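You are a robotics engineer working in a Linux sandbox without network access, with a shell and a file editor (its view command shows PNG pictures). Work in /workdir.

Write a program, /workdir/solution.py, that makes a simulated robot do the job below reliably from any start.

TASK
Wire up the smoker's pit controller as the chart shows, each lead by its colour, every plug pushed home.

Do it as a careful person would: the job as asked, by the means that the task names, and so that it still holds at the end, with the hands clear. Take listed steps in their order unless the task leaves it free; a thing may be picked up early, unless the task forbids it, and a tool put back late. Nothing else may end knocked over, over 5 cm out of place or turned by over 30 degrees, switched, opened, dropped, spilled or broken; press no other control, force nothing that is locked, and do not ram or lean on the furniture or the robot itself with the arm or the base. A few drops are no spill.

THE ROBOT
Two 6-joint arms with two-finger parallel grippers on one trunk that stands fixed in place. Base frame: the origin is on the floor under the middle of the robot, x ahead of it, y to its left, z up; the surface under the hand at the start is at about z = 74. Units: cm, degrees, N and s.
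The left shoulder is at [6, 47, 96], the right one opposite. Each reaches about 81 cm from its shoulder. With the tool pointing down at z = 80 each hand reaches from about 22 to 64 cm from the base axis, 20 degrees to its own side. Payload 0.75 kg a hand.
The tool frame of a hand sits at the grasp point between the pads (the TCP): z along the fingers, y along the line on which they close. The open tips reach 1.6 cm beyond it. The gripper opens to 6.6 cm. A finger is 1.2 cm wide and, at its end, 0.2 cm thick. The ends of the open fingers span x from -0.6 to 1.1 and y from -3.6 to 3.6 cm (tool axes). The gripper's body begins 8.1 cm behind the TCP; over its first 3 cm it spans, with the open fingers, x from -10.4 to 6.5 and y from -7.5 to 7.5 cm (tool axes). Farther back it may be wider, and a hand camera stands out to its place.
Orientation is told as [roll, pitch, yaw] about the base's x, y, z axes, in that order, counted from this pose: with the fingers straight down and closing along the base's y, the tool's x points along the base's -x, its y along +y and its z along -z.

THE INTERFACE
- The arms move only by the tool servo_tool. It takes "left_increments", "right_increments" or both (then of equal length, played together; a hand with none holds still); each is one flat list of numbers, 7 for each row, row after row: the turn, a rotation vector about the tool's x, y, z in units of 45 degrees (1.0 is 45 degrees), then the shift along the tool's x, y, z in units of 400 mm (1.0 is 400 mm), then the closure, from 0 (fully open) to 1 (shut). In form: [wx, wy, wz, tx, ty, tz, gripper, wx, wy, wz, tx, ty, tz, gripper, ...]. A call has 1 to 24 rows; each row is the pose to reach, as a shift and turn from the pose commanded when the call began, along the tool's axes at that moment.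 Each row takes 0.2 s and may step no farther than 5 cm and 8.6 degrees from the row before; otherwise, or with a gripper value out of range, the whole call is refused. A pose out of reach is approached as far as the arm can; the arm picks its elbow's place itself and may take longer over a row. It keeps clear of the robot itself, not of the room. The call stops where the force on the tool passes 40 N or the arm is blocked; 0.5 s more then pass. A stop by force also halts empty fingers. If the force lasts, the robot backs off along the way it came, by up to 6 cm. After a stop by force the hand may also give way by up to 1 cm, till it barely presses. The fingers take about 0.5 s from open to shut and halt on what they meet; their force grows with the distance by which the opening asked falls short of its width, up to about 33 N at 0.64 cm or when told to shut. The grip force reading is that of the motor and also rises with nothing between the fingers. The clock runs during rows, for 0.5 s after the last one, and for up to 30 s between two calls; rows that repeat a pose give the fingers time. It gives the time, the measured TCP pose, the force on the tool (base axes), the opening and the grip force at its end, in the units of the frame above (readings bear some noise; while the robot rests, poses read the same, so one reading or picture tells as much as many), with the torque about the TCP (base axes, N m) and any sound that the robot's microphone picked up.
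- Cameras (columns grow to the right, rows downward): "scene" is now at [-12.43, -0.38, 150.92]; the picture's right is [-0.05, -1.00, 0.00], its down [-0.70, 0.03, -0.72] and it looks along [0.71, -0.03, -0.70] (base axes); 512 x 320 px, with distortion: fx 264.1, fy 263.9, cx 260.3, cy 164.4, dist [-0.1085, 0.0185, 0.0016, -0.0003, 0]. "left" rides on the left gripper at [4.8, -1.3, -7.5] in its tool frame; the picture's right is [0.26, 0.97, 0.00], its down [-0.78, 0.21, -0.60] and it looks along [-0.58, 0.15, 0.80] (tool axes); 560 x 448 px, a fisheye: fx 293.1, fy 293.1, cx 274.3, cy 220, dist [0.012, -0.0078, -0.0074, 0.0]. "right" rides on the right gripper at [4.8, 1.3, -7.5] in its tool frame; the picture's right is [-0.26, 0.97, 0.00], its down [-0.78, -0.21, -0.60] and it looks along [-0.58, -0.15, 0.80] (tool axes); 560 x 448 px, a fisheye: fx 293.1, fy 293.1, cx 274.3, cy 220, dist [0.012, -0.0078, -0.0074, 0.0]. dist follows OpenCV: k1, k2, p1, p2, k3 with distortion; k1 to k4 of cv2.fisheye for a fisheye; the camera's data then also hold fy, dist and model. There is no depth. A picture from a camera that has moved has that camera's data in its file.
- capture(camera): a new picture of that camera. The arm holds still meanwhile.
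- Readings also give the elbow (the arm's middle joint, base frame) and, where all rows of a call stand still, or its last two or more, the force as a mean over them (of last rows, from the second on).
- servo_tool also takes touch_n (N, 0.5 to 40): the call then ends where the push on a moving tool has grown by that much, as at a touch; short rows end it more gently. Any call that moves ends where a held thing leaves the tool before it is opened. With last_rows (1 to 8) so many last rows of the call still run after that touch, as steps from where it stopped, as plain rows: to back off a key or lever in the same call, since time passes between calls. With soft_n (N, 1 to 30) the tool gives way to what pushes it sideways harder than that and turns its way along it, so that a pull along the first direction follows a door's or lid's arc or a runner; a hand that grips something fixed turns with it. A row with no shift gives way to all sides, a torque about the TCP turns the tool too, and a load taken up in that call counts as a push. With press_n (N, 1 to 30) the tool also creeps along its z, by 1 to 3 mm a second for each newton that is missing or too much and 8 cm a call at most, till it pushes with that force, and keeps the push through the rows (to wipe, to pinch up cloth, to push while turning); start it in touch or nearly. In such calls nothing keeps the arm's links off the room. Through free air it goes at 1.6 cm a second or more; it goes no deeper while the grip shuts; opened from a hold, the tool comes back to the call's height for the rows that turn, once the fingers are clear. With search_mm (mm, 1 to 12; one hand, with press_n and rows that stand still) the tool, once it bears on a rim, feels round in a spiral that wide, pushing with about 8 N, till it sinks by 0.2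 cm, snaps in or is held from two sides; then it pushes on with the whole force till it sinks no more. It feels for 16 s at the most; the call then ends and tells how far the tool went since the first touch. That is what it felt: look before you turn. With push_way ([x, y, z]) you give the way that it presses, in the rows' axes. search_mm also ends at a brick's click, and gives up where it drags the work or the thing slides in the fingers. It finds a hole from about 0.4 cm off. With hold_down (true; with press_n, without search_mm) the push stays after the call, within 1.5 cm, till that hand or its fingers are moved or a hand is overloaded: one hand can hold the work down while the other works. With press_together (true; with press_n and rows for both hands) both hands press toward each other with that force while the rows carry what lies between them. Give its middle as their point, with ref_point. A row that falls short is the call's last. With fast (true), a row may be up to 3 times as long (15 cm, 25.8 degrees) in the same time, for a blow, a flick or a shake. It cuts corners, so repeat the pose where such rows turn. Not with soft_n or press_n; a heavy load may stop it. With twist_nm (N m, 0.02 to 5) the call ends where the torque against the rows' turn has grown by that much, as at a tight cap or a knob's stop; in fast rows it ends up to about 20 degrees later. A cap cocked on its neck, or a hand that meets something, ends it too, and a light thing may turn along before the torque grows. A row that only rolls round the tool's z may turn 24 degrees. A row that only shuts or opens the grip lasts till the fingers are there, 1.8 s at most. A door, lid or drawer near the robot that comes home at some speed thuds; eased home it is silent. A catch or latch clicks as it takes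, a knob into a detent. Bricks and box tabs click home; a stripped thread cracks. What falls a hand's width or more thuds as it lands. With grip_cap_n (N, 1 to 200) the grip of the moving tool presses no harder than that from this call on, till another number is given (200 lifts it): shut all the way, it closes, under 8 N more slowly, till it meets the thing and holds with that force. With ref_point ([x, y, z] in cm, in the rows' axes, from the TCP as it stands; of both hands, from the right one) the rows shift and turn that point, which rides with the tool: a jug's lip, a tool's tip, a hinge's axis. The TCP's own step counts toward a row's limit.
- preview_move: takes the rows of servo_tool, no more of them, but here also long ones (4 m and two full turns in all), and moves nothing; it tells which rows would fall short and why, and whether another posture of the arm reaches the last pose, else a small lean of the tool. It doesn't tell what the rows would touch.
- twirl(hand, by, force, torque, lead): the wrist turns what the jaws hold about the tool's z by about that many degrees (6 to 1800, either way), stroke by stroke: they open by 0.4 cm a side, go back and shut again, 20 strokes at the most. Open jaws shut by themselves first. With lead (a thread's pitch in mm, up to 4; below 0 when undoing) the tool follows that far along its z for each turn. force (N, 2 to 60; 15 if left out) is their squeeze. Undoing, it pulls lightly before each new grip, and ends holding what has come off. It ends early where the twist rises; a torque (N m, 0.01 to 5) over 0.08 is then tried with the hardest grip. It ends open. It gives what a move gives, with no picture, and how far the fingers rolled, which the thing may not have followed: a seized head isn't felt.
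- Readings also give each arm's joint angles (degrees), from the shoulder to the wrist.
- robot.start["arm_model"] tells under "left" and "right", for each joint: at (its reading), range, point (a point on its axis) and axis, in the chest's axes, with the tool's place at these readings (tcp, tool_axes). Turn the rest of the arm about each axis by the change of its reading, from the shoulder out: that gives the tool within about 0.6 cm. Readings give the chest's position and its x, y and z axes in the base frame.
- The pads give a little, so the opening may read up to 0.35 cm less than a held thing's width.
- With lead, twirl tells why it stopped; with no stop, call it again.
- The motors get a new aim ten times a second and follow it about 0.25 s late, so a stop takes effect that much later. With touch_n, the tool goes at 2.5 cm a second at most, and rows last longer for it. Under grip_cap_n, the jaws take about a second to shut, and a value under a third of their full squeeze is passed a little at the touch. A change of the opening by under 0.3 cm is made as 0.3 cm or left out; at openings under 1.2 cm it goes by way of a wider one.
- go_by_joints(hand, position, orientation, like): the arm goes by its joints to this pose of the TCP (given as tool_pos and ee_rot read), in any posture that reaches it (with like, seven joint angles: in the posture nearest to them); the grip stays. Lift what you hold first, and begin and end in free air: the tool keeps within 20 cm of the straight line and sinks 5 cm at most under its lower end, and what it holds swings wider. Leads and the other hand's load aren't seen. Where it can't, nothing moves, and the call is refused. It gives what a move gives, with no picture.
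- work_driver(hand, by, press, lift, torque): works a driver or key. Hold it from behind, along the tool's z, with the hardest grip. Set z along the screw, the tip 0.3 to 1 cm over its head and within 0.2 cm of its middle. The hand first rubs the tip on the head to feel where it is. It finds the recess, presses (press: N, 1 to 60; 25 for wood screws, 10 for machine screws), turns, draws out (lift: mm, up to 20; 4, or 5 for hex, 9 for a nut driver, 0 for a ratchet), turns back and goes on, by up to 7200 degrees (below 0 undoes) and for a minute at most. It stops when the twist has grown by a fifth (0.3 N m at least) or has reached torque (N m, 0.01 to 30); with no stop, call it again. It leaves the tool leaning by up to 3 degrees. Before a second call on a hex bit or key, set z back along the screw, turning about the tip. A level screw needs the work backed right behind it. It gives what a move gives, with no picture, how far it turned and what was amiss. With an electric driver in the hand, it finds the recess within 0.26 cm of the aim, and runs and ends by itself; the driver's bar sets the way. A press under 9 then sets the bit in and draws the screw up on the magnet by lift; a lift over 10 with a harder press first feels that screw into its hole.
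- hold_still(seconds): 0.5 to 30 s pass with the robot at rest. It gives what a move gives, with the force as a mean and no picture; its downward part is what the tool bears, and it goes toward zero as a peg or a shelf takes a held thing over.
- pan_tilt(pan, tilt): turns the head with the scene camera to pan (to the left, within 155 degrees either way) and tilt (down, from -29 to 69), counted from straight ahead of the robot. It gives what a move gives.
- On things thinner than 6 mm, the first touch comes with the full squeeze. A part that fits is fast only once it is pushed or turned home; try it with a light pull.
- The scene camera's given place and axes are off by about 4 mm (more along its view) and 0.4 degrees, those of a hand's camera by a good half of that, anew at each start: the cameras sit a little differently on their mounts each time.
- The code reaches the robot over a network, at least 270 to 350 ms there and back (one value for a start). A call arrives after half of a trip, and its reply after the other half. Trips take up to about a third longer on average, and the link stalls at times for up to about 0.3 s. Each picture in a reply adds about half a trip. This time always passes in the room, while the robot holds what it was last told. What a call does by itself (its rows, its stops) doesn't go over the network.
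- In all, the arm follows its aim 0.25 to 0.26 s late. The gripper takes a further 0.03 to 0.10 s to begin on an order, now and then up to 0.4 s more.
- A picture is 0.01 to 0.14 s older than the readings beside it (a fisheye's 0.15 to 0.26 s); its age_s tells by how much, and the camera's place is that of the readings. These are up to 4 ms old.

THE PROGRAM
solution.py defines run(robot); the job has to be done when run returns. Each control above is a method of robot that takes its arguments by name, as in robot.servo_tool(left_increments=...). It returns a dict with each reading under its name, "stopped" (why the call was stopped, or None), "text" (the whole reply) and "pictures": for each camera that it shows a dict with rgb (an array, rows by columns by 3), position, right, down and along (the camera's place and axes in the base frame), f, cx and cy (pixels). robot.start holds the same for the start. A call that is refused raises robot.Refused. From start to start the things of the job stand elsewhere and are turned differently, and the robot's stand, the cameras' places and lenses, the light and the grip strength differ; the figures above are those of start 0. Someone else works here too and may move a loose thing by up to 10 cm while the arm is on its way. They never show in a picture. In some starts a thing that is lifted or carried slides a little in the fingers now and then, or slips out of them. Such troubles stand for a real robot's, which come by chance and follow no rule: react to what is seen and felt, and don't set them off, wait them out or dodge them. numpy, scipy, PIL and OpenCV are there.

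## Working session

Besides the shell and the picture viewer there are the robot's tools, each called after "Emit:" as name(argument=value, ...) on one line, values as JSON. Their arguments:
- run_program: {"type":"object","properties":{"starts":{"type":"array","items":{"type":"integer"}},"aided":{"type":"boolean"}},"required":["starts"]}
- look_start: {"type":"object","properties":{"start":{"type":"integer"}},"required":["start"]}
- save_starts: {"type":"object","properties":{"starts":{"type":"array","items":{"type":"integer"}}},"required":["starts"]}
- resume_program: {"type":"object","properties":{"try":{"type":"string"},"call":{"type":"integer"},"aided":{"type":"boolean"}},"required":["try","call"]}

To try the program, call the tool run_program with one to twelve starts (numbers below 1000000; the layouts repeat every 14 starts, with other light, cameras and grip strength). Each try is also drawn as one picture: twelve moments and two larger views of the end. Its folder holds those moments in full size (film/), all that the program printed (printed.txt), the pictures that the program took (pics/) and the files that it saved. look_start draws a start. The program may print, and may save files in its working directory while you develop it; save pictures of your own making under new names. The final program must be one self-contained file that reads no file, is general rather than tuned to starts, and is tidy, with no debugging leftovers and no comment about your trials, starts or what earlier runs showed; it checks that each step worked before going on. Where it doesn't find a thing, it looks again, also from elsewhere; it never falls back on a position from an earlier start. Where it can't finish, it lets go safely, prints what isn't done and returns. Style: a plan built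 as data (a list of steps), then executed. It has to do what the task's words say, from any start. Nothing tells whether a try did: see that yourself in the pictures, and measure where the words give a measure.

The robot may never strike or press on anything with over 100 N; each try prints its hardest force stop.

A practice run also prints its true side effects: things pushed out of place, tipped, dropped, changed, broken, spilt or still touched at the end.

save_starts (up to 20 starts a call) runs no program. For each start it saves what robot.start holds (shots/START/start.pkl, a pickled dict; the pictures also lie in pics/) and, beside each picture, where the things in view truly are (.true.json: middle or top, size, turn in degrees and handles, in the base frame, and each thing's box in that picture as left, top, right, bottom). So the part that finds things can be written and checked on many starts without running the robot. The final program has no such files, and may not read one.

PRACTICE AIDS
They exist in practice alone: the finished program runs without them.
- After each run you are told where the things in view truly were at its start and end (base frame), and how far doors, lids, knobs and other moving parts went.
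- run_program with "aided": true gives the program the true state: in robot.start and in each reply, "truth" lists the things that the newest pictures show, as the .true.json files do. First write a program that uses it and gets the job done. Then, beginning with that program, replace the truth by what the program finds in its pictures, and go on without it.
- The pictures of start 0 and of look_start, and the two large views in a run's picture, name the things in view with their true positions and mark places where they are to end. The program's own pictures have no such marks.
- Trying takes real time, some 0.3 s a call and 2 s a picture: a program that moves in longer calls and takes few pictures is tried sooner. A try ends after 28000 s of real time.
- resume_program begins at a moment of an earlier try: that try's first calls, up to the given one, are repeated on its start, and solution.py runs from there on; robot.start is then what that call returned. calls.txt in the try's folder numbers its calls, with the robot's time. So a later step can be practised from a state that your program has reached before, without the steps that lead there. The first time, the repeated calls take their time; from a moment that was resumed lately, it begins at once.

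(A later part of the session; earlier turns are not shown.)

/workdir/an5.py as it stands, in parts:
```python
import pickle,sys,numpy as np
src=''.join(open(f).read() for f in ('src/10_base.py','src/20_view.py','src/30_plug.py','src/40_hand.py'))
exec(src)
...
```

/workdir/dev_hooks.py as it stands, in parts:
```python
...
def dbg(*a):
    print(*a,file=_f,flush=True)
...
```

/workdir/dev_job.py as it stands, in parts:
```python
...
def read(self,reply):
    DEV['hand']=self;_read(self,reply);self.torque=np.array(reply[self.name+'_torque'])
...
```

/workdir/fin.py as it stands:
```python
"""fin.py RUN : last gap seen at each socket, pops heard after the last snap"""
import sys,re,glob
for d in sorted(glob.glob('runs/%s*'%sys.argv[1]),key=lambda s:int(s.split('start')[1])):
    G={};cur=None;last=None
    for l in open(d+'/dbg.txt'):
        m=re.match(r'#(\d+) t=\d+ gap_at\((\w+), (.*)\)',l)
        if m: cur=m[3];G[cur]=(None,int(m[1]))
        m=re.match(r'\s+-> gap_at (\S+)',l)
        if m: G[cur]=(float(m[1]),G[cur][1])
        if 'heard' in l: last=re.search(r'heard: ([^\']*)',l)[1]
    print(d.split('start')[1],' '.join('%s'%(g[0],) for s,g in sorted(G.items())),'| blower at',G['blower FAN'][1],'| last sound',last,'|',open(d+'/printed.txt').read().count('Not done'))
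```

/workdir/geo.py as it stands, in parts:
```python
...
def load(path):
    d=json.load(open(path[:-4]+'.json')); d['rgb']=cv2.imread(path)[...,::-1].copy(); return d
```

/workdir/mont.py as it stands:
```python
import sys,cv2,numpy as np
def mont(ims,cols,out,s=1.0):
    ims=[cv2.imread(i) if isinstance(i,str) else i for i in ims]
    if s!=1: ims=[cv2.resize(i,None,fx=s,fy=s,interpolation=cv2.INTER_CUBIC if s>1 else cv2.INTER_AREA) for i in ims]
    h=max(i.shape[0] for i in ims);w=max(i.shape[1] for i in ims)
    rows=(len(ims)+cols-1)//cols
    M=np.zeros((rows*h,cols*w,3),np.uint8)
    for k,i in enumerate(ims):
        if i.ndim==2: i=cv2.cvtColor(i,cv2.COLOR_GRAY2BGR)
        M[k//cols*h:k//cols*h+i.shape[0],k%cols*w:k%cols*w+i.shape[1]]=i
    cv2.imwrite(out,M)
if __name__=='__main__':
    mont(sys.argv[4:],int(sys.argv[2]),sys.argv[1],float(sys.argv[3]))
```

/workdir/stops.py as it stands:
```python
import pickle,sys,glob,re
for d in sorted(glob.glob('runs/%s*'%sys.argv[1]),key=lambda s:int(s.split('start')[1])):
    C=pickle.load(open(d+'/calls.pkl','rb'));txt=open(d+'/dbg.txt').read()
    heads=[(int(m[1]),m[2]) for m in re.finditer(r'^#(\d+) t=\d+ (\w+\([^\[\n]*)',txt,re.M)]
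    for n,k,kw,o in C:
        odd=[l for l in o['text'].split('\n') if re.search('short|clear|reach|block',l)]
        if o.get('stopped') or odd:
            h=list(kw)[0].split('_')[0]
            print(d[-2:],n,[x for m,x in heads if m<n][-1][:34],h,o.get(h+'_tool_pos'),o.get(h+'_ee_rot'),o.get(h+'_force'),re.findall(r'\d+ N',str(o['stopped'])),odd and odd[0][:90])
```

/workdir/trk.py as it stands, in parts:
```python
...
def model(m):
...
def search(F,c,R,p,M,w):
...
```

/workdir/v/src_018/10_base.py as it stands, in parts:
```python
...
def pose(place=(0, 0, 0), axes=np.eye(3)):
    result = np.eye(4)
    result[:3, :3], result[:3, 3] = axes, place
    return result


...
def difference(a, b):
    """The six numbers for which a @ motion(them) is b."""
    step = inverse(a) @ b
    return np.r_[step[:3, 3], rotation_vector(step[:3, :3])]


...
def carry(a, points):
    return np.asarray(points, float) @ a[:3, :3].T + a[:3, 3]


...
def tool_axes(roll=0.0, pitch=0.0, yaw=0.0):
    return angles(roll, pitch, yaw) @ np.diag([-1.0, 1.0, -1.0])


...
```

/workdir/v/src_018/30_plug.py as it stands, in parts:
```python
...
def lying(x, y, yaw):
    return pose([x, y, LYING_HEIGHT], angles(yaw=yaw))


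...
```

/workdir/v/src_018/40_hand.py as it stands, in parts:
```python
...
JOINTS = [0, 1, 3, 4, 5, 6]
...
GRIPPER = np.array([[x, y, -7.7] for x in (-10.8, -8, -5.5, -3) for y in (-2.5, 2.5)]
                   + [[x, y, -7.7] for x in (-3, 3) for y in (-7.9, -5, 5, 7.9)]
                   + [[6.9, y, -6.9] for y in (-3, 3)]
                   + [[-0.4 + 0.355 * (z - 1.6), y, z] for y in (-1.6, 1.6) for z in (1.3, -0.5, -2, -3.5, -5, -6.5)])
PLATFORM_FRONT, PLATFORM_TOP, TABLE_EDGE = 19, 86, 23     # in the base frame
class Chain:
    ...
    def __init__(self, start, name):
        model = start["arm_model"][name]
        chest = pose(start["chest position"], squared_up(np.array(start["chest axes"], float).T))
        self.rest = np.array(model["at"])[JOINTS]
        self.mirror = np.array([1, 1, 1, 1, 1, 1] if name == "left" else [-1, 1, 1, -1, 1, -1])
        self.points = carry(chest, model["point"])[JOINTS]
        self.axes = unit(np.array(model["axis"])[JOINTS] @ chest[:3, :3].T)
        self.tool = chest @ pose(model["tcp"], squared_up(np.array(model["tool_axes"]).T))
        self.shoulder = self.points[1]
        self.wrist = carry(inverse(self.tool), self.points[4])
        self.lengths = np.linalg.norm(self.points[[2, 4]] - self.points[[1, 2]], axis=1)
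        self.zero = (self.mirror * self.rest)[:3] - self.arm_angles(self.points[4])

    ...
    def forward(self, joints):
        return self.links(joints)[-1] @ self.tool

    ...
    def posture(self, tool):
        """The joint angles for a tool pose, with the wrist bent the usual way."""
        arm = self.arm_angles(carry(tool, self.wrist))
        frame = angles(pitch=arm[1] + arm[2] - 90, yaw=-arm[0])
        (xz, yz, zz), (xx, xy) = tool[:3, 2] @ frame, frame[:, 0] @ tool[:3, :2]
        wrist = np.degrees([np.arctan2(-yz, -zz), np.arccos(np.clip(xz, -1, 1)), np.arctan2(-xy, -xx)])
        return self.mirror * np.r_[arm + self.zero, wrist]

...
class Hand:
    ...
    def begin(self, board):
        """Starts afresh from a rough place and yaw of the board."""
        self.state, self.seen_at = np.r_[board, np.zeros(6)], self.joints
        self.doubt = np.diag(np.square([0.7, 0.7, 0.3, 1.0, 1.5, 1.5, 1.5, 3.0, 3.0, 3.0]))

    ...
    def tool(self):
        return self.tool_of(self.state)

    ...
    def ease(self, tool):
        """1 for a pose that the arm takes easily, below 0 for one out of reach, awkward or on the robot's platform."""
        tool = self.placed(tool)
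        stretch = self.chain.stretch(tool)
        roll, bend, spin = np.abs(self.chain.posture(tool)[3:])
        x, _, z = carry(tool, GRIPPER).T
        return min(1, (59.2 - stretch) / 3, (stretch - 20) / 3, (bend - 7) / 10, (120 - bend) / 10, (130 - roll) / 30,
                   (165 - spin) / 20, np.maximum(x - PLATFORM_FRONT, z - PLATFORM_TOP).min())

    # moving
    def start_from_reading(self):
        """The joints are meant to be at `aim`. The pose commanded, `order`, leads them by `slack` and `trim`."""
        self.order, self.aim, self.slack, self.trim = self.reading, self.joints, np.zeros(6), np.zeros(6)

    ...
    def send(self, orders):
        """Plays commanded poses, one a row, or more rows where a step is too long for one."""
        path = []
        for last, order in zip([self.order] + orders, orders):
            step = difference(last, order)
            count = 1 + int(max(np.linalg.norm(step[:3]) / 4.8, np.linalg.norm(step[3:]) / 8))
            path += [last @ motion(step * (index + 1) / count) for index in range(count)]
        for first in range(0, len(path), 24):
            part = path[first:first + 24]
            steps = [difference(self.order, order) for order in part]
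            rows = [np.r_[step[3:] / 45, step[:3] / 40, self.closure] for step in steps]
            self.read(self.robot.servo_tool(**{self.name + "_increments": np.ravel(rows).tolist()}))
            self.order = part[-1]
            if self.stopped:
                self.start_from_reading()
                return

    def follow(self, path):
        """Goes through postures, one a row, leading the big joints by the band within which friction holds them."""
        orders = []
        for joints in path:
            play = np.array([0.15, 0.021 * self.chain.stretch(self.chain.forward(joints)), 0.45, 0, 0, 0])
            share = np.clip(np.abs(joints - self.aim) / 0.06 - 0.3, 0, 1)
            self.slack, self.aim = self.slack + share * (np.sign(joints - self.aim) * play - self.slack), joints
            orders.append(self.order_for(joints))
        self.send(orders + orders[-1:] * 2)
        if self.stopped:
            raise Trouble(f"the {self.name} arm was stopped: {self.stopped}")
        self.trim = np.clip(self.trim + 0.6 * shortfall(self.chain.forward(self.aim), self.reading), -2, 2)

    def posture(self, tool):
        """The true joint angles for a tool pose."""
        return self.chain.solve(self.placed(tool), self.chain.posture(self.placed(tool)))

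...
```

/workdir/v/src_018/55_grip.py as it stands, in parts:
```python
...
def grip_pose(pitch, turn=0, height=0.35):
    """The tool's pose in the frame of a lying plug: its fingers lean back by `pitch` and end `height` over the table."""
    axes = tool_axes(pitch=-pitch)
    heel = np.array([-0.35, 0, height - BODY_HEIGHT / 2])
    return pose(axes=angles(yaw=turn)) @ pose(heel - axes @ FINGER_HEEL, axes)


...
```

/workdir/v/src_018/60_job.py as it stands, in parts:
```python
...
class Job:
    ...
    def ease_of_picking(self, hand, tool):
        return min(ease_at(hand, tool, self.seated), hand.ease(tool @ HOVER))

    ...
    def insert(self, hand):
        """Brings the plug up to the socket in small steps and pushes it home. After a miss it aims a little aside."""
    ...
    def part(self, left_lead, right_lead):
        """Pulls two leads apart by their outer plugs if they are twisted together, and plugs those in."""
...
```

```bash
cd /workdir && python3 stops.py 018; python3 sm.py 018; python3 fin.py 018
```

```text
12 223 lift(left:green:hub MEAT,  left [42.82, -8.71, 85.33] [66.0, -84.3, -71.0] [-5.4, 18.2, 7.1] [] left hand out of reach, approached as far as the arm can: row 12 (row 12: joint 2 at its e
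12 508 lay_down(left:green:controller MEA left [49.26, 3.94, 88.96] [6.3, -13.4, -2.4] [-4.1, 4.7, 1.4] [] left hand out of reach, approached as far as the arm can: row 4 (row 4: the arm is stretch
12 513 let_go(left:green:controller MEAT) left [52.39, 5.94, 82.27] [6.9, -11.7, -5.5] [-4.3, 2.7, 2.1] [] left hand out of reach, approached as far as the arm can: row 3 (row 3: joint 2 at its end
12 752 survey(left, 36) left [51.77, 31.72, 79.3] [12.6, -20.9, 14.1] [-6.0, 2.6, 1.2] ['58 N'] []
12 753 survey(left, 36) left [51.44, 31.75, 79.25] [13.0, -20.7, 13.8] [-6.8, 3.9, -1.2] ['40 N'] []
14 425 push_home(left:yellow:controller P left [46.94, -1.05, 79.81] [-0.7, -37.6, 0.0] [8.0, -8.4, -1.1] ['40 N'] []
15 368 push_home(left:green:controller ME left [51.82, 0.85, 79.19] [-3.1, -29.8, 2.4] [10.1, -14.7, 3.6] ['40 N'] []
17 498 push_home(right:black:blower FAN) right [52.69, -14.71, 80.02] [0.8, -14.2, -0.1] [-1.1, -0.8, 6.0] ['40 N'] []
17 500 push_home(right:black:blower FAN) right [52.9, -14.69, 80.03] [1.3, -14.4, -0.3] [-1.4, -1.0, 4.4] ['40 N'] []
19 271 push_home(left:green:hub MEAT) left [52.81, 16.69, 79.72] [-1.4, -15.1, 2.1] [3.7, -4.0, 6.2] ['40 N'] []
22 321 push_home(right:green:controller M right [52.0, -4.96, 79.98] [0.4, -26.6, 0.4] [0.4, -1.2, -1.2] ['40 N'] []
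22 454 push_home(left:yellow:hub PIT) left [51.56, 16.07, 79.8] [-0.2, -32.6, -0.2] [-1.8, 0.5, 4.2] ['40 N'] []
24 424 push_home(left:yellow:controller P left [52.48, 4.85, 79.82] [0.9, -38.9, 2.4] [-8.6, 11.5, 0.7] ['40 N'] []
24 501 push_home(left:yellow:hub PIT) left [52.39, 22.34, 79.92] [1.8, -30.7, 2.0] [-6.0, 4.9, 1.3] ['40 N'] []
112 PART#37:lhplhpwwi+i+ bluC#122:lhpi+ redC#164:lhpi+ greD#206:lhp^wi-----!dlhp!lhp!lhp!lhp!lhp!lhp!lhp!lhp!lhp!lhp! greC#483:lhpi~!dlhp!lhp!lhp!lhp!lhp!lhp!lhp!lhp!lhp!lhp! yelC#720:lhlhlhp!l(POP)!! yelD#752:l!! blaC#756:lhp^i+ blaD#794:lhp^i+ || redD#857:l! LAY_OUT#876:T(POP)wi+ redD#913:lhpi+ yelD#956:lhpi+ yelC#994:lhp^i+ greD#1035:lhpi+ greC#1093:lhp!lhp^dhp!lhpdhp^i+
113 bluD#39:lhpi+ bluC#77:lhpi+ redD#118:lhpi+ redC#155:lhpi+ greD#195:lhpdhpwi+ greC#255:lhpdhpi+ yelC#323:lhpi+ yelD#363:lhp^i+ blaC#406:lhp^i~!dlhpi+ blaD#478:lhpi+ ||
114 bluD#39:lhpi+ bluC#77:lhpi+ redD#120:lhpi+ redC#158:lhpi+ greD#199:lhp^dhpwi+ greC#269:lhp^dhpi+ yelC#338:lhplhp!lhpdhpi+ yelD#430:lhp^i+ blaC#472:lhp^i+ blaD#519:lhp^i+ ||
115 bluD#40:lhpi+ bluC#83:lhpi+ redD#137:lhpi+ redC#180:lhpi+ greD#222:lhp^dhpwi+ greC#291:lhp!lhp^dhp^i+ yelC#377:lhp^i+ yelD#417:lhp^i+ blaC#461:lhpi+ blaD#501:lhpi+ ||
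116 bluD#40:lhpi+ bluC#83:lhpi+ redD#142:lhpwi+ redC#196:lhpi+ greD#238:lhp^dhpwi+ greC#304:lhpdhpi+ yelC#373:lhpi+ yelD#412:lhp^i+ blaC#455:lhpi+ blaD#496:lhpi+ ||
117 bluD#40:lhpi+ bluC#79:lhplhpdhpi+ redD#164:lhpwi+ redC#205:lhpi+ greD#246:lhp^wi+ greC#298:lhpi+ yelC#342:lhpi+ yelD#380:lhpi+ blaC#421:lhp^i+ blaD#465:lhpi-=!T+ ||
118 bluD#39:lhpi+ bluC#85:lhpi+ redC#126:lhpi+ redD#164:lhpi+ greD#203:lhp^dhpdhpwi+ greC#289:lhp^dhpi+ yelC#356:lhpi+ yelD#396:lhp^i+ blaC#441:lhpi-~!dlhpi+ blaD#552:lhpi+ ||
119 bluD#39:lhpi+ bluC#81:lhpi+ redD#122:lhpwi+ redC#162:lhpi+ greD#202:lhpdhpwi-=!T+ greC#296:lhpi+ yelC#340:lhpi+ yelD#380:lhp^i+ blaC#423:lhp^i+ blaD#468:lhp^i+ ||
121 PART#37:lhplhpwwi+i+ bluC#122:lhpi+ redC#167:lhpi+ greD#207:lhpdhpwi+ greC#270:lhp^dhp^i+ yelC#338:lhpi+ yelD#377:lhp^i+ blaC#420:lhp^i+ blaD#461:lhpi+ ||
122 bluD#39:lhpi+ bluC#81:lhpi+ redD#123:lhpi+ redC#159:lhpi+ greD#198:lhp^dhpwi+ greC#262:lhp^dhpi+ yelC#330:lhhpi+ yelD#380:lhp!lhp^dhp^i+ blaC#463:lhpi+ blaD#502:lhp!lhp^dhpi+ ||
124 bluD#39:lhpi+ bluC#77:lhpi+ redD#118:lhpi+ redC#157:lhp!lhpdhpi+ greD#237:lhp^dhp!lhpdhpwi+ greC#341:lhp^i+ yelC#386:lhp^i+ yelD#430:lhp!lhp^dhpi-=!T+ blaC#525:lhpi+ blaD#562:lhp^i+ ||
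125 bluD#40:lhpi+ bluC#81:lhpi+ redD#130:lhpwi+ redC#170:lhpi+ greD#212:lhp^dhpwi+ greC#280:lhpdhpi+ yelC#346:lhp^i+ yelD#389:lhp^i+ blaC#431:lhp^i+ blaD#478:lhp^i+ ||
112 0.09 -0.04 0.02 0.24 0.03 0.09 0.15 0.06 0.01 0.04 | blower at 1255 | last sound snap | 0
113 0.03 -0.18 -0.04 -0.1 -0.01 0.04 0.04 -0.03 0.01 0.05 | blower at 519 | last sound snap | 0
114 0.26 -0.06 0.03 -0.07 0.03 0.08 0.03 0.11 -0.01 0.13 | blower at 577 | last sound snap | 0
115 0.07 -0.06 -0.01 -0.09 -0.01 0.09 -0.0 0.1 0.08 0.03 | blower at 541 | last sound snap | 0
116 0.04 -0.07 0.02 -0.04 0.07 0.04 0.04 -0.02 0.02 0.0 | blower at 535 | last sound snap | 0
117 0.08 -0.23 0.13 -0.19 0.09 0.0 0.03 -0.1 -0.02 -0.01 | blower at 523 | last sound snap | 0
118 0.04 -0.17 -0.01 -0.2 0.06 0.11 0.07 0.29 -0.02 -0.02 | blower at 593 | last sound snap | 0
119 -0.0 -0.18 -0.01 -0.37 0.03 0.1 0.02 -0.06 -0.02 -0.0 | blower at 509 | last sound snap | 0
121 0.1 -0.09 0.0 -0.08 0.06 0.02 0.03 -0.03 0.01 -0.03 | blower at 503 | last sound snap | 0
122 0.06 0.07 0.0 -0.06 0.09 0.02 0.08 -0.03 0.03 -0.01 | blower at 584 | last sound snap | 0
124 0.11 -0.06 0.01 0.04 0.09 0.1 0.2 -0.02 0.02 0.11 | blower at 606 | last sound snap | 0
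125 0.05 -0.13 0.01 -0.1 0.11 0.15 0.05 -0.01 0.0 0.08 | blower at 524 | last sound snap | 0
```

```bash
cd /workdir && grep -l go_by_joints *.py; python3 - <<'E'
import pickle,numpy as np
np.set_printoptions(suppress=True,precision=2,linewidth=200)
C=pickle.load(open('runs/018_start112/calls.pkl','rb'))
for n,k,kw,o in C:
    if n in(222,223,224,508):
        print(n,k,len(list(kw.values())[0])//7); print(o['text']); print([k for k in o if not k.startswith(('left_','right_'))])
E
cat dev_test.py | head -50
```

```text
222 servo_tool 6
time: 443.0
left_tool_pos: [41.2, -8.03, 79.63]
left_ee_rot: [3.3, -43.1, -22.8]
left_force: [7.8, -17.3, -7.3]
left_mean force: [8.28, -17.42, -7.9]
left_torque: [-0.17, -0.07, -0.21]
left_opening: 1.2
left_grip_force: 32.9
left_joint angles: [66.4, 57.1, 0.0, 58.8, -48.2, 43.3, 75.0]
left_elbow: [17.41, 21.01, 107.29]
right_tool_pos: [29.41, -46.64, 96.15]
right_ee_rot: [-2.3, 0.2, 3.7]
right_force: [3.0, 0.2, -1.1]
right_mean force: [3.26, -0.26, -1.0]
right_torque: [0.02, 0.04, 0.01]
right_opening: 6.58
right_grip_force: 0.1
right_joint angles: [2.8, -20.2, 0.0, 129.9, -2.5, 70.5, -0.1]
right_elbow: [1.21, -47.19, 126.21]
left joints allow a turn about the tool's z of: [250.0, -100.0]
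chest position: [-0.01, 0.01, 95.99]
chest axes: [[1.0, 0.0, 0.0], [0.0, 1.0, 0.0], [0.0, 0.0, 1.0]]
head pan, tilt: [0.0, 50.0]
['stopped', 'text', 'time', "left joints allow a turn about the tool's z of", 'chest position', 'chest axes', 'head pan, tilt']
223 servo_tool 16
time: 446.3
left_tool_pos: [42.82, -8.71, 85.33]
left_ee_rot: [66.0, -84.3, -71.0]
left_force: [-5.4, 18.2, 7.1]
left_torque: [-0.04, 0.22, -0.19]
left_opening: 1.2
left_grip_force: 33.1
left_joint angles: [72.6, 70.3, 0.0, 48.2, -98.9, 69.3, 114.4]
left_elbow: [15.1, 18.1, 100.51]
left hand out of reach, approached as far as the arm can: row 12 (row 12: joint 2 at its end (1 is at the shoulder); short by 0.5 cm and 5.0 degrees)
right_tool_pos: [29.41, -46.64, 96.16]
right_ee_rot: [-2.3, 0.2, 3.7]
right_force: [2.3, 0.2, -1.6]
right_torque: [0.04, 0.02, -0.01]
right_opening: 6.58
right_grip_force: 0.1
right_joint angles: [2.8, -20.3, 0.0, 129.9, -2.5, 70.5, -0.1]
right_elbow: [1.21, -47.19, 126.21]
left joints allow a turn about the tool's z of: [290.0, -60.0]
chest position: [-0.01, 0.01, 95.99]
chest axes: [[1.0, 0.0, 0.0], [0.0, 1.0, 0.0], [0.0, 0.0, 1.0]]
head pan, tilt: [0.0, 50.0]
['stopped', 'text', 'time', 'left hand out of reach, approached as far as the arm can', "left joints allow a turn about the tool's z of", 'chest position', 'chest axes', 'head pan, tilt']
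224 servo_tool 9
time: 448.9
left_tool_pos: [44.13, -9.6, 90.58]
left_ee_rot: [85.8, -84.2, -90.9]
left_force: [-0.6, 0.7, -6.2]
left_mean force: [-1.06, 0.76, -6.12]
left_torque: [-0.03, -0.17, 0.17]
left_opening: 1.2
left_grip_force: 32.9
left_joint angles: [71.6, 67.4, 0.0, 44.7, -98.8, 68.2, 107.9]
left_elbow: [15.5, 18.52, 101.99]
right_tool_pos: [29.41, -46.64, 96.17]
right_ee_rot: [-2.3, 0.1, 3.7]
right_force: [3.4, 0.0, -0.9]
right_mean force: [2.91, -0.08, -1.08]
right_torque: [0.05, 0.03, 0.0]
right_opening: 6.58
right_grip_force: 0.0
right_joint angles: [2.8, -20.3, 0.0, 129.9, -2.5, 70.5, -0.1]
right_elbow: [1.21, -47.19, 126.21]
left joints allow a turn about the tool's z of: [280.0, -60.0]
chest position: [-0.01, 0.01, 95.99]
chest axes: [[1.0, 0.0, 0.0], [0.0, 1.0, 0.0], [0.0, 0.0, 1.0]]
head pan, tilt: [0.0, 50.0]
['stopped', 'text', 'time', "left joints allow a turn about the tool's z of", 'chest position', 'chest axes', 'head pan, tilt']
508 servo_tool 24
time: 1014.6
left_tool_pos: [49.26, 3.94, 88.96]
left_ee_rot: [6.3, -13.4, -2.4]
left_force: [-4.1, 4.7, 1.4]
left_torque: [-0.16, -0.23, -0.02]
left_opening: 1.18
left_grip_force: 32.6
left_joint angles: [49.4, 65.7, 0.0, 14.1, -14.1, 95.5, 45.8]
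left_elbow: [25.41, 24.41, 102.9]
left hand out of reach, approached as far as the arm can: row 4 (row 4: the arm is stretched; short by 0.8 cm and 1.0 degrees)
right_tool_pos: [29.39, -46.65, 96.36]
right_ee_rot: [-2.4, -0.3, 3.7]
right_force: [-0.7, 0.0, 0.4]
right_torque: [-0.03, 0.01, -0.04]
right_opening: 6.58
right_grip_force: 0.1
right_joint angles: [2.9, -20.7, 0.0, 129.9, -2.5, 70.5, 0.0]
right_elbow: [1.0, -47.29, 126.2]
left joints allow a turn about the tool's z of: [220.0, -130.0]
chest position: [-0.01, 0.01, 95.99]
chest axes: [[1.0, 0.0, 0.0], [0.0, 1.0, 0.0], [0.0, 0.0, 1.0]]
head pan, tilt: [0.0, 50.0]
['stopped', 'text', 'time', 'left hand out of reach, approached as far as the arm can', "left joints allow a turn about the tool's z of", 'chest position', 'chest axes', 'head pan, tilt']

_wire=Job.wire
def wire(self,colour):
    k=int(abs(self.robot.start['left_tool_pos'][0]*100))
    if colour=='blue' and k%3==0 and not self.anchors('blue'):
        dbg('TEST narrow side')
        self.attempt(Job.plug_in,'blue','damper MOTOR')
        hand=self.fetch('blue','controller DAMPER');grip=inverse(hand.gripped);spot=hand.errand.origin
        tool=max((clear_of_table(colour,spot@pose(axes=angles(r))@grip,hand.held) for r in(75,-75)),key=hand.ease)
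        hand.move(raised(tool,4));hand.move(tool);self.let_go(hand)
    if colour==['yellow','green','black','yellow','red'][k%5] and not self.anchors(colour):
        dbg('TEST lay_out')
        self.survey(*self.stations(colour)[0])
        s=min(CHART[colour],key=lambda name:-abs(SOCKET_Y[name]-self.likely_y(colour)))
        if self.attempt(Job.plug_in,colour,s): self.attempt(Job.lay_out,colour,s)
    _wire(self,colour)
PLAN=[(wire,*s[1:]) if s[0] is _wire else s for s in PLAN]
```

```bash
cd /workdir && python3 - <<'E'
import re,glob,collections
# None results of gap_at for sockets that had snapped, with pops since
for d in sorted(glob.glob('runs/01[2-8]*')):
    try: L=open(d+'/dbg.txt').read().split('\n')
    except: continue
    seated={};pops=0;cur=None
    for i,l in enumerate(L):
        if 'heard' in l and 'pop' in l: pops+=1
        m=re.match(r'#(\d+) t=\d+ push_home\(\w+:\w+:(.*)\)',l)
        if m: cur=m[2]
        if '-> push_home True' in l: seated[cur]=pops
        m=re.match(r'#(\d+) t=\d+ gap_at\((\w+), (.*)\)',l)
        if m and m[3] in seated:
            j=i+1
            while j<len(L) and not L[j].startswith(('#','END')) and '-> gap_at' not in L[j]: j+=1
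            r=re.match(r'\s+-> gap_at (\S+)',L[j]) if j<len(L) else None
            nl=sum(' look ' in x for x in L[i:j])
            if not r or float(r[1])>.3 or nl>1: print(d[5:],m[1],m[2],m[3],r and r[1],'looks',nl,'pops since',pops-seated[m[3]])
            if not r: del seated[m[3]]
E
```

```text
015_start45 652 red battery OUT None looks 3 pops since 2
015_start45 717 red controller POWER None looks 3 pops since 3
015_start47 555 blue damper MOTOR 0.37 looks 1 pops since 1
015_start47 576 blue damper MOTOR 0.43 looks 1 pops since 1
015_start47 601 blue damper MOTOR None looks 3 pops since 2
015_start54 584 red battery OUT None looks 3 pops since 1
015_start65 567 blue damper MOTOR None looks 3 pops since 1
015_start70 649 blue controller DAMPER 0.74 looks 1 pops since 1
015_start70 666 blue controller DAMPER 0.76 looks 1 pops since 1
015_start70 691 blue controller DAMPER None looks 3 pops since 2
018_start112 851 red battery OUT None looks 3 pops since 1
```

```bash
cd /workdir && python3 - <<'E'
import re,glob,numpy as np
np.set_printoptions(suppress=True,precision=2,linewidth=200)
for d in sorted(glob.glob('runs/018*')):
    out=[];hand=None;last=None
    for l in open(d+'/dbg.txt'):
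        m=re.match(r'#(\d+) t=\d+ (pick|push_home)\((\w+)',l)
        if m: hand=m[3]
        m2=re.search(r'trim \[(.*)\]',l)
        if m2: last=np.array(m2[1].split(),float)
        if m and m[2]=='push_home': out.append('%s%.1f'%(hand[0],np.linalg.norm(last)))
        if 'STOP' in l: out.append('STOP')
        if 'out of reach, app' in l: out.append('OOR')
    print(d[-3:],' '.join(out))
E
cat exp_lib.py | head -30
```

```text
112 l0.4 r0.5 r0.8 l0.6 OOR l1.7 l1.7 l1.7 l1.7 l1.7 OOR OOR r0.8 r0.5 l0.4 l0.2 l0.2 l0.5 l0.2 l0.6
113 r0.3 r0.6 l0.5 l0.9 l0.7 r0.8 l0.8 l0.5 r0.7 r0.3
114 r0.3 r0.5 l0.2 l0.6 l0.4 r0.7 l0.7 STOP l0.5 r0.9 r0.3
115 r0.4 r0.6 l0.4 l0.7 l0.4 l0.9 STOP l0.3 l0.2 r1.0 r0.5
116 r0.5 r0.7 l0.4 l0.8 l0.6 r1.0 l0.9 l0.3 r0.9 r0.5
117 r0.4 r0.7 l0.5 l0.5 l0.1 l0.7 l0.7 l0.2 r1.0 r0.7 STOP STOP r0.2
118 r0.5 r0.6 l0.7 l0.4 l0.6 r0.8 l0.8 l0.4 r0.9 r0.7 r0.4
119 r0.4 r0.6 l0.4 l0.8 l0.6 STOP l0.2 l0.5 l0.5 l0.1 r1.0 r0.8
121 l0.6 r0.3 r0.6 l0.8 l0.6 l0.8 l0.8 l0.5 r0.8 r0.5
122 r0.5 r0.7 l0.5 l0.7 l0.7 r0.9 STOP l1.1 l0.7 STOP r0.7 r0.4
124 r0.3 r0.7 l0.5 l0.8 l0.5 l1.0 l0.8 STOP l0.4 STOP l0.2 r0.8 r0.3
125 r0.3 r0.4 l0.5 l0.9 l0.5 r0.7 l0.9 l0.4 r0.5 r0.2

GRIP_PITCH=30
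def grip_pose(pitch=GRIP_PITCH,clear=0.12):
    axes=tool_axes(pitch=-pitch); heel=axes@FINGER_HEEL
    return pose(np.array([-0.35,0,-BODY_HEIGHT/2+clear])-heel,axes)
def setup(robot,names=('left','right')):
    H={n:Hand(robot,n) for n in ('left','right')}
    for h in H.values():
        h.move(inverse(h.board_of(h.state))@pose([30,46*h.side,96],tool_axes()))
    robot.pan_tilt(pan=0,tilt=50)
    b=find_board(View(robot.capture(camera='scene')['pictures']['scene'])); dbg('board',b)
    for n in names:
        h=H[n]; h.state[:4]=b
        h.move(inverse(h.board_of(h.state))@pose([32,36*h.side,90],tool_axes(pitch=25)))
        dbg('mount',h.find_mount(),h.mount[:3,3]-h.given_mount[:3,3])
        for k,(y,yaw,p) in enumerate(((26,0,25),(16,-15,20),(10,10,30))):
            h.move(pose([-13,y*h.side,6],tool_axes(pitch=-p,yaw=yaw*h.side)),settle=2); h.look(search=k==0); dbg(h.state)
        h.move(inverse(h.board_of(h.state))@pose([30,46*h.side,96],tool_axes()))
    return H
def pick(h,colour,near):
    t=min(true_plugs(colour),key=lambda t:np.linalg.norm(np.array(t['centre'][:2])-near))
    P=inverse(h.board_of(h.state))@pose(t['centre'],angles(yaw=t['yaw']+90));P[2,3]=TABLE+.65
    G=grip_pose();h.closure=1-3.0/6.6
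    for up,reach in ((5,(14,9,5,3,2)),(2.2,(6,4,2))):
        h.move(pose([0,0,up])@P@G,settle=2); v=h.look()
        s,f=fit_plug(v,colour,inverse(h.camera)@P,[.5,.5,.05,1,1,6],reach); P=h.camera@s
        dbg('plug',plug_str(P),f.values,len(f.matched),f.expected,'true',t['centre'],t['yaw']+90,'mine',carry(h.board_of(h.state),P[:3,3]))
        P=pose([*P[:2,3],TABLE+.65],angles(yaw=heading(P)))
    h.move(pose([0,0,.5])@P@G,speed=.8);dbg('err',difference(pose([0,0,.5])@P@G,h.tool),h.force)
    h.move(P@G,speed=.3);dbg('err',difference(P@G,h.tool),h.force)
```

```bash
cd /workdir && python3 - <<'E'
import pickle,sys,glob,re,numpy as np,collections
M=collections.defaultdict(list)
for d in sorted(glob.glob('runs/01[58]*')):
    if d.endswith('112'): continue
    C=pickle.load(open(d+'/calls.pkl','rb'));txt=open(d+'/dbg.txt').read()
    heads=[(int(m[1]),m[2]) for m in re.finditer(r'^#(\d+) t=\d+ (\w+)\(',txt,re.M)]
    for n,k,kw,o in C:
        if k!='servo_tool': continue
        h=list(kw)[0].split('_')[0];hs=[x for m,x in heads if m<n]
        M[hs[-1] if hs else '-'].append(o[h+'_joint angles'])
for k,v in M.items():
    v=np.array(v);print('%-12s'%k,len(v),'shoulder top',np.sort(v[:,1])[::-1][:8],'elbow low',np.sort(v[:,3])[:4],'waist',v[:,0].min(),v[:,0].max(),'bend',v[:,5].min(),v[:,5].max(),'elb max',v[:,3].max())
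S=pickle.load(open(glob.glob('shots/*/start.pkl')[0],'rb'));print(S['arm_model']['left']['range'],S['arm_model']['right']['range'])
E
```

```text
-            46 shoulder top [-18.3 -18.4 -18.6 -18.6 -18.6 -18.6 -18.6 -18.6] elbow low [128.9 129.1 129.1 129.1] waist 1.5 2.7 bend 69.3 70.6 elb max 130.1
calibrate    253 shoulder top [41.7 41.7 41.6 40.1 40.  39.8 39.7 39.3] elbow low [74.3 74.4 74.6 76. ] waist -0.9 66.7 bend 22.1 82.1 elb max 135.6
survey       974 shoulder top [26.6 26.6 26.6 26.5 26.3 26.3 26.3 26.3] elbow low [68.4 68.6 68.8 69. ] waist -1.3 59.5 bend 67.1 89.3 elb max 130.6
examine      768 shoulder top [63.9 63.7 61.5 60.9 60.4 59.9 59.8 58.5] elbow low [40.3 42.  42.4 48.6] waist -2.8 75.0 bend 9.5 88.8 elb max 145.1
pick         2969 shoulder top [69.4 69.1 68.8 68.6 68.6 68.1 68.  68. ] elbow low [36.8 37.3 37.3 37.3] waist 2.6 71.4 bend 6.9 94.4 elb max 140.5
tow          198 shoulder top [68.1 59.1 58.3 58.  57.3 54.7 54.3 54. ] elbow low [20.9 36.  38.  38. ] waist -15.4 70.0 bend 16.7 103.7 elb max 152.3
insert       2250 shoulder top [63.3 63.1 62.8 62.7 62.7 62.6 62.5 62.5] elbow low [40.8 43.1 43.4 44.4] waist 14.4 62.6 bend 10.4 67.4 elb max 125.7
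push_home    1186 shoulder top [64.4 64.4 64.2 64.  63.6 63.6 63.6 63.6] elbow low [39.  39.6 40.4 40.7] waist 14.1 59.9 bend 10.5 67.0 elb max 121.4
let_go       678 shoulder top [64.4 64.4 64.  63.6 63.2 63.1 62.9 62.4] elbow low [39.6 40.8 42.3 43.3] waist 14.2 73.4 bend 10.6 85.6 elb max 136.5
gap_at       769 shoulder top [56.7 56.1 56.  55.8 55.6 55.6 55.5 55.4] elbow low [43.2 43.4 46.1 46.3] waist -0.5 61.1 bend 17.0 74.3 elb max 130.2
withdraw     106 shoulder top [60.8 60.3 57.8 55.5 55.2 55.2 55.1 54.2] elbow low [44.9 46.4 46.8 47. ] waist 26.0 70.9 bend 19.9 112.4 elb max 130.5
lay_down     258 shoulder top [65.5 64.2 63.9 63.4 62.2 61.1 60.8 60.7] elbow low [41.1 41.3 42.5 43.9] waist 28.4 76.5 bend 12.1 92.2 elb max 140.1
take_hold    152 shoulder top [64.9 64.4 64.4 63.8 63.8 63.8 63.1 62.5] elbow low [42.4 43.8 43.8 44.8] waist 24.8 60.6 bend 19.9 56.8 elb max 116.1
lift         498 shoulder top [68.4 65.9 65.6 64.8 64.3 64.  61.9 61. ] elbow low [25.8 39.7 41.6 42.6] waist 15.5 71.8 bend 8.0 112.0 elb max 142.3
[[-175.0, 175.0], [-104.0, 70.0], [0.0, 0.0], [2.0, 178.0], [-175.0, 175.0], [-105.0, 126.0], [-175.0, 175.0]] [[-175.0, 175.0], [-104.0, 70.0], [0.0, 0.0], [2.0, 178.0], [-175.0, 175.0], [-105.0, 126.0], [-175.0, 175.0]]
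```

```bash
cd /workdir && cat dev.py t10.py; python3 - <<'E'
import pickle,sys,glob,re,numpy as np,collections
for d in sorted(glob.glob('runs/01[58]*')):
    if d.endswith('112'): continue
    C=pickle.load(open(d+'/calls.pkl','rb'));txt=open(d+'/dbg.txt').read()
    heads=[(int(m[1]),m[2]) for m in re.finditer(r'^#(\d+) t=\d+ (\w+\(.*)',txt,re.M)]
    seen=set()
    for n,k,kw,o in C:
        if k!='servo_tool': continue
        h=list(kw)[0].split('_')[0];hs=[(m,x) for m,x in heads if m<n]
        if o[h+'_joint angles'][1]>66.5 and hs[-1] not in seen: seen.add(hs[-1]);print(d[-6:],n,hs[-1][1][:60],o[h+'_tool_pos'],o[h+'_ee_rot'],o[h+'_joint angles'])
E
```

```text
import pickle,sys,glob,numpy as np
exec(''.join(open(f).read() for f in sorted(glob.glob('/workdir/src/[1-5]*.py'))))
np.set_printoptions(suppress=True,precision=2,linewidth=200)
from mont import mont
def L(run): return pickle.load(open(f'/workdir/runs/{run}/log.pkl','rb'))
def vw(e):
    v=View(e['pic']); v.hidden=finger_mask(v,e['mount'],e['opening'],(1,-1),2); v.camera=e['tool']@e['mount']; return v
def things(e):
    T=e['truth']; return T['things'] if isinstance(T,dict) else T
def bgr(a): return np.clip(a,0,255).astype(np.uint8)[...,::-1].copy()
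import pickle,sys,glob,re,numpy as np,time
exec(''.join(open(f).read() for f in sorted(glob.glob('/workdir/src/*.py'))))
np.set_printoptions(suppress=True,precision=2,linewidth=200)
class R: pass
r=R();r.start=pickle.load(open('shots/0/start.pkl','rb'))
J=Job(r)
def nums(s): return [float(x) for x in re.findall(r'-?\d+\.?\d*(?:e-?\d+)?',s)]
bad=0;n=0
for d in sorted(glob.glob('runs/015*')):
    log=pickle.load(open(d+'/log.pkl','rb'))
    for l in open(d+'/dbg.txt'):
        m=re.match(r'#(\d+) t=\d+ pick\((.*)',l)
        if not m: continue
        a=m[2].split(', ');hand=J.hands[a[0]];hand.begin(log[-1]['state'][:4])
        v=nums(a[2]);plug=pose(v[:3],angles(*v[3:6]));v=nums(a[3]);T=pose(v[:3],angles(*v[3:6]));held=inverse(T)@plug
        def worth(candidate):
            tool, steepness, turn = candidate
            return min(ease_at(hand, tool), hand.ease(raised(tool, 6)), 0.3) + 0.01 * steepness - 0.001 * abs(turn)
        tool,s,t=max(((pose([-9, plug[1, 3], 7], angles(0, -steepness, heading(plug) + turn)) @ inverse(held), steepness, turn)
                              for steepness in (55, 45, 35) for turn in range(-60, 61, 15)), key=worth)
        e=min(ease_at(hand, tool), hand.ease(raised(tool, 6)));n+=1
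        if s<55 or abs(t)>30 or e<.29: print(d[-2:],m[1],a[0],a[1],plug[:2,3],round(heading(plug)),s,t,round(e,2),hand.chain.posture(hand.placed(tool)).round(),hand.chain.posture(hand.placed(T)).round())
print(n)
tart47 255 pick(left, green, [-11.55  -9.22  -3.85] [ 0.   0.  11.7], [ [41.42, -4.07, 76.98] [-3.1, -38.1, 16.1] [66.4, 66.8, 0.0, 42.0, -40.7, 67.7, 96.3]
tart56 198 pick(left, green, [-10.72 -13.26  -3.85] [  0.    0.  -10.8] [42.77, -8.3, 76.76] [2.7, -42.8, -13.5] [66.2, 67.2, 0.0, 43.8, -45.9, 52.3, 77.4]
art117 264 pick(left, green, [-11.47  -9.2   -3.85] [ 0.   0.  11.7], [ [41.48, -4.11, 76.85] [-2.8, -38.7, 15.9] [66.6, 67.3, 0.0, 41.4, -41.3, 68.0, 96.4]
art119 251 lift(left:green:hub MEAT, [-16.58  -0.29  -3.85] [ 0.   0.   [36.59, -2.32, 79.89] [-3.0, -14.1, 64.9] [62.6, 68.4, 0.0, 25.8, -12.9, 91.9, 127.4]
art119 252 tow(left:green:hub MEAT, 20) [36.49, -2.32, 82.78] [-2.7, -14.1, 65.1] [62.6, 68.1, 0.0, 20.9, -12.9, 97.3, 126.4]
art125 318 pick(right, green, [-17.14   1.88  -3.85] [  0.   0. -31.],  [35.61, 2.82, 76.35] [2.6, -33.6, -32.5] [70.2, 66.9, 0.0, 41.2, -33.9, 79.3, 110.5]
```

```bash
cd /workdir && cp -r src v/src_018b 2>/dev/null; python3 - <<'E'
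import re
p='src/40_hand.py';s=open(p).read()
s=s.replace('''        self.rest = np.array(model["at"])[JOINTS]
''','''        self.rest, self.ranges = np.array(model["at"])[JOINTS], np.array(model["range"])[JOINTS]
''')
s=s.replace('''        roll, bend, spin = np.abs(self.chain.posture(tool)[3:])
        x, _, z = carry(tool, GRIPPER).T
        return min(1, (59.2 - stretch) / 3, (stretch - 20) / 3, (bend - 7) / 10, (120 - bend) / 10, (130 - roll) / 30,
                   (165 - spin) / 20, np.maximum(x - PLATFORM_FRONT, z - PLATFORM_TOP).min())
''','''        joints = self.chain.posture(tool)
        lean_left = self.chain.ranges[1, 1] - (joints[1] - self.state[5])
        roll, bend, spin = np.abs(joints[3:])
        x, _, z = carry(tool, GRIPPER).T
        return min(1, (59.2 - stretch) / 3, (stretch - 20) / 3, (lean_left - 2) / 3, (bend - 7) / 10, (120 - bend) / 10,
                   (130 - roll) / 30, (165 - spin) / 20, np.maximum(x - PLATFORM_FRONT, z - PLATFORM_TOP).min())
''')
old=s[s.index('        for first in range(0, len(path), 24):'):s.index('    def follow(self, path):')]
new='''        part, rest = path[:24], path[24:]
        steps = [difference(self.order, order) for order in part]
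        rows = [np.r_[step[3:] / 45, step[:3] / 40, self.closure] for step in steps]
        reply = self.robot.servo_tool(**{self.name + "_increments": np.ravel(rows).tolist()})
        self.read(reply)
        self.order = part[-1]
        if self.stopped:
            self.start_from_reading()
            return
        if "out of reach" in reply["text"]:
            self.command_outright()
        if rest:
            self.send(rest)

    def command_outright(self):
        """Commands a pose close by in absolute terms. After one out of reach, rows would start from an unknown pose."""
        joints = np.clip(self.joints, *(self.chain.ranges + [2, -2]).T)
        tool, self.order = self.chain.forward(joints), self.reading
        turn = Rotation.from_matrix(tool[:3, :3] @ tool_axes()).as_euler("xyz", degrees=True)
        self.read(self.robot.go_by_joints(hand=self.name, position=tool[:3, 3].tolist(), orientation=turn.tolist(),
                                          like=np.insert(joints, 2, 0).tolist()))
        self.order = tool

'''
s=s.replace(old,new)
open(p,'w').write(s)
E
cat > t11.py <<'E'
import pickle,sys,glob,re,numpy as np,time
exec(''.join(open(f).read() for f in sorted(glob.glob('/workdir/src/*.py'))))
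class R: pass
r=R();r.start=pickle.load(open('shots/0/start.pkl','rb'))
J=Job(r)
for by in (0,-5):
  for h in J.hands.values(): h.begin(np.array([54,by,78.5,0]))
  for x in (-4,-8,-12,-18,-24,-28):
    row=[]
    for y in range(-20,21,4):
        c=[0,0]
        for yaw in range(0,360,30):
            for i,lim in enumerate((170,70)):
                for h in J.hands.values(): h.chain.ranges[1,1]=lim
                c[i]+=any(J.ease_of_picking(h,lying(x,y,yaw)@grip_pose(p,t))>0 for h in J.hands.values() for p in range(2,43,4) for t in (0,180))
        row.append('%2d/%2d'%(c[1],c[0]))
    print(by,'%3d'%x,' '.join(row))
E
time python3 t11.py
```

```text
0  -4  8/ 8  4/ 4  6/ 6  8/ 8  6/ 6  6/ 6  6/ 6  8/ 8 10/10 12/12 12/12
0  -8 12/12 12/12 12/12 12/12 12/12 12/12 12/12 12/12 12/12 12/12 12/12
0 -12 12/12 12/12 12/12 12/12 12/12 12/12 12/12 12/12 12/12 12/12 12/12
0 -18 12/12 12/12 12/12 12/12 12/12 12/12 12/12 12/12 12/12 12/12 12/12
0 -24 12/12 12/12 12/12 12/12 12/12 12/12 12/12 12/12 12/12 12/12 12/12
0 -28  8/ 8 10/10 10/10 10/10 10/10 10/10 10/10 10/10 10/10 10/10  8/ 8
-5  -4  8/ 8  4/ 4  6/ 6  8/ 8  6/ 6  6/ 6  6/ 6  8/ 8 10/10 12/12 12/12
-5  -8 12/12 12/12 12/12 12/12 12/12 12/12 12/12 12/12 12/12 12/12 12/12
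-5 -12 12/12 12/12 12/12 12/12 12/12 12/12 12/12 12/12 12/12 12/12 12/12
-5 -18 12/12 12/12 12/12 12/12 12/12 12/12 12/12 12/12 12/12 12/12 12/12
-5 -24 12/12 12/12 12/12 12/12 12/12 12/12 12/12 12/12 12/12 12/12 12/12
-5 -28  6/ 6  8/ 8  8/10 10/10 10/10 10/10 10/10 10/10 10/10 10/10 10/10
real	0m12.380s
user	0m12.393s
sys	0m0.088s
```

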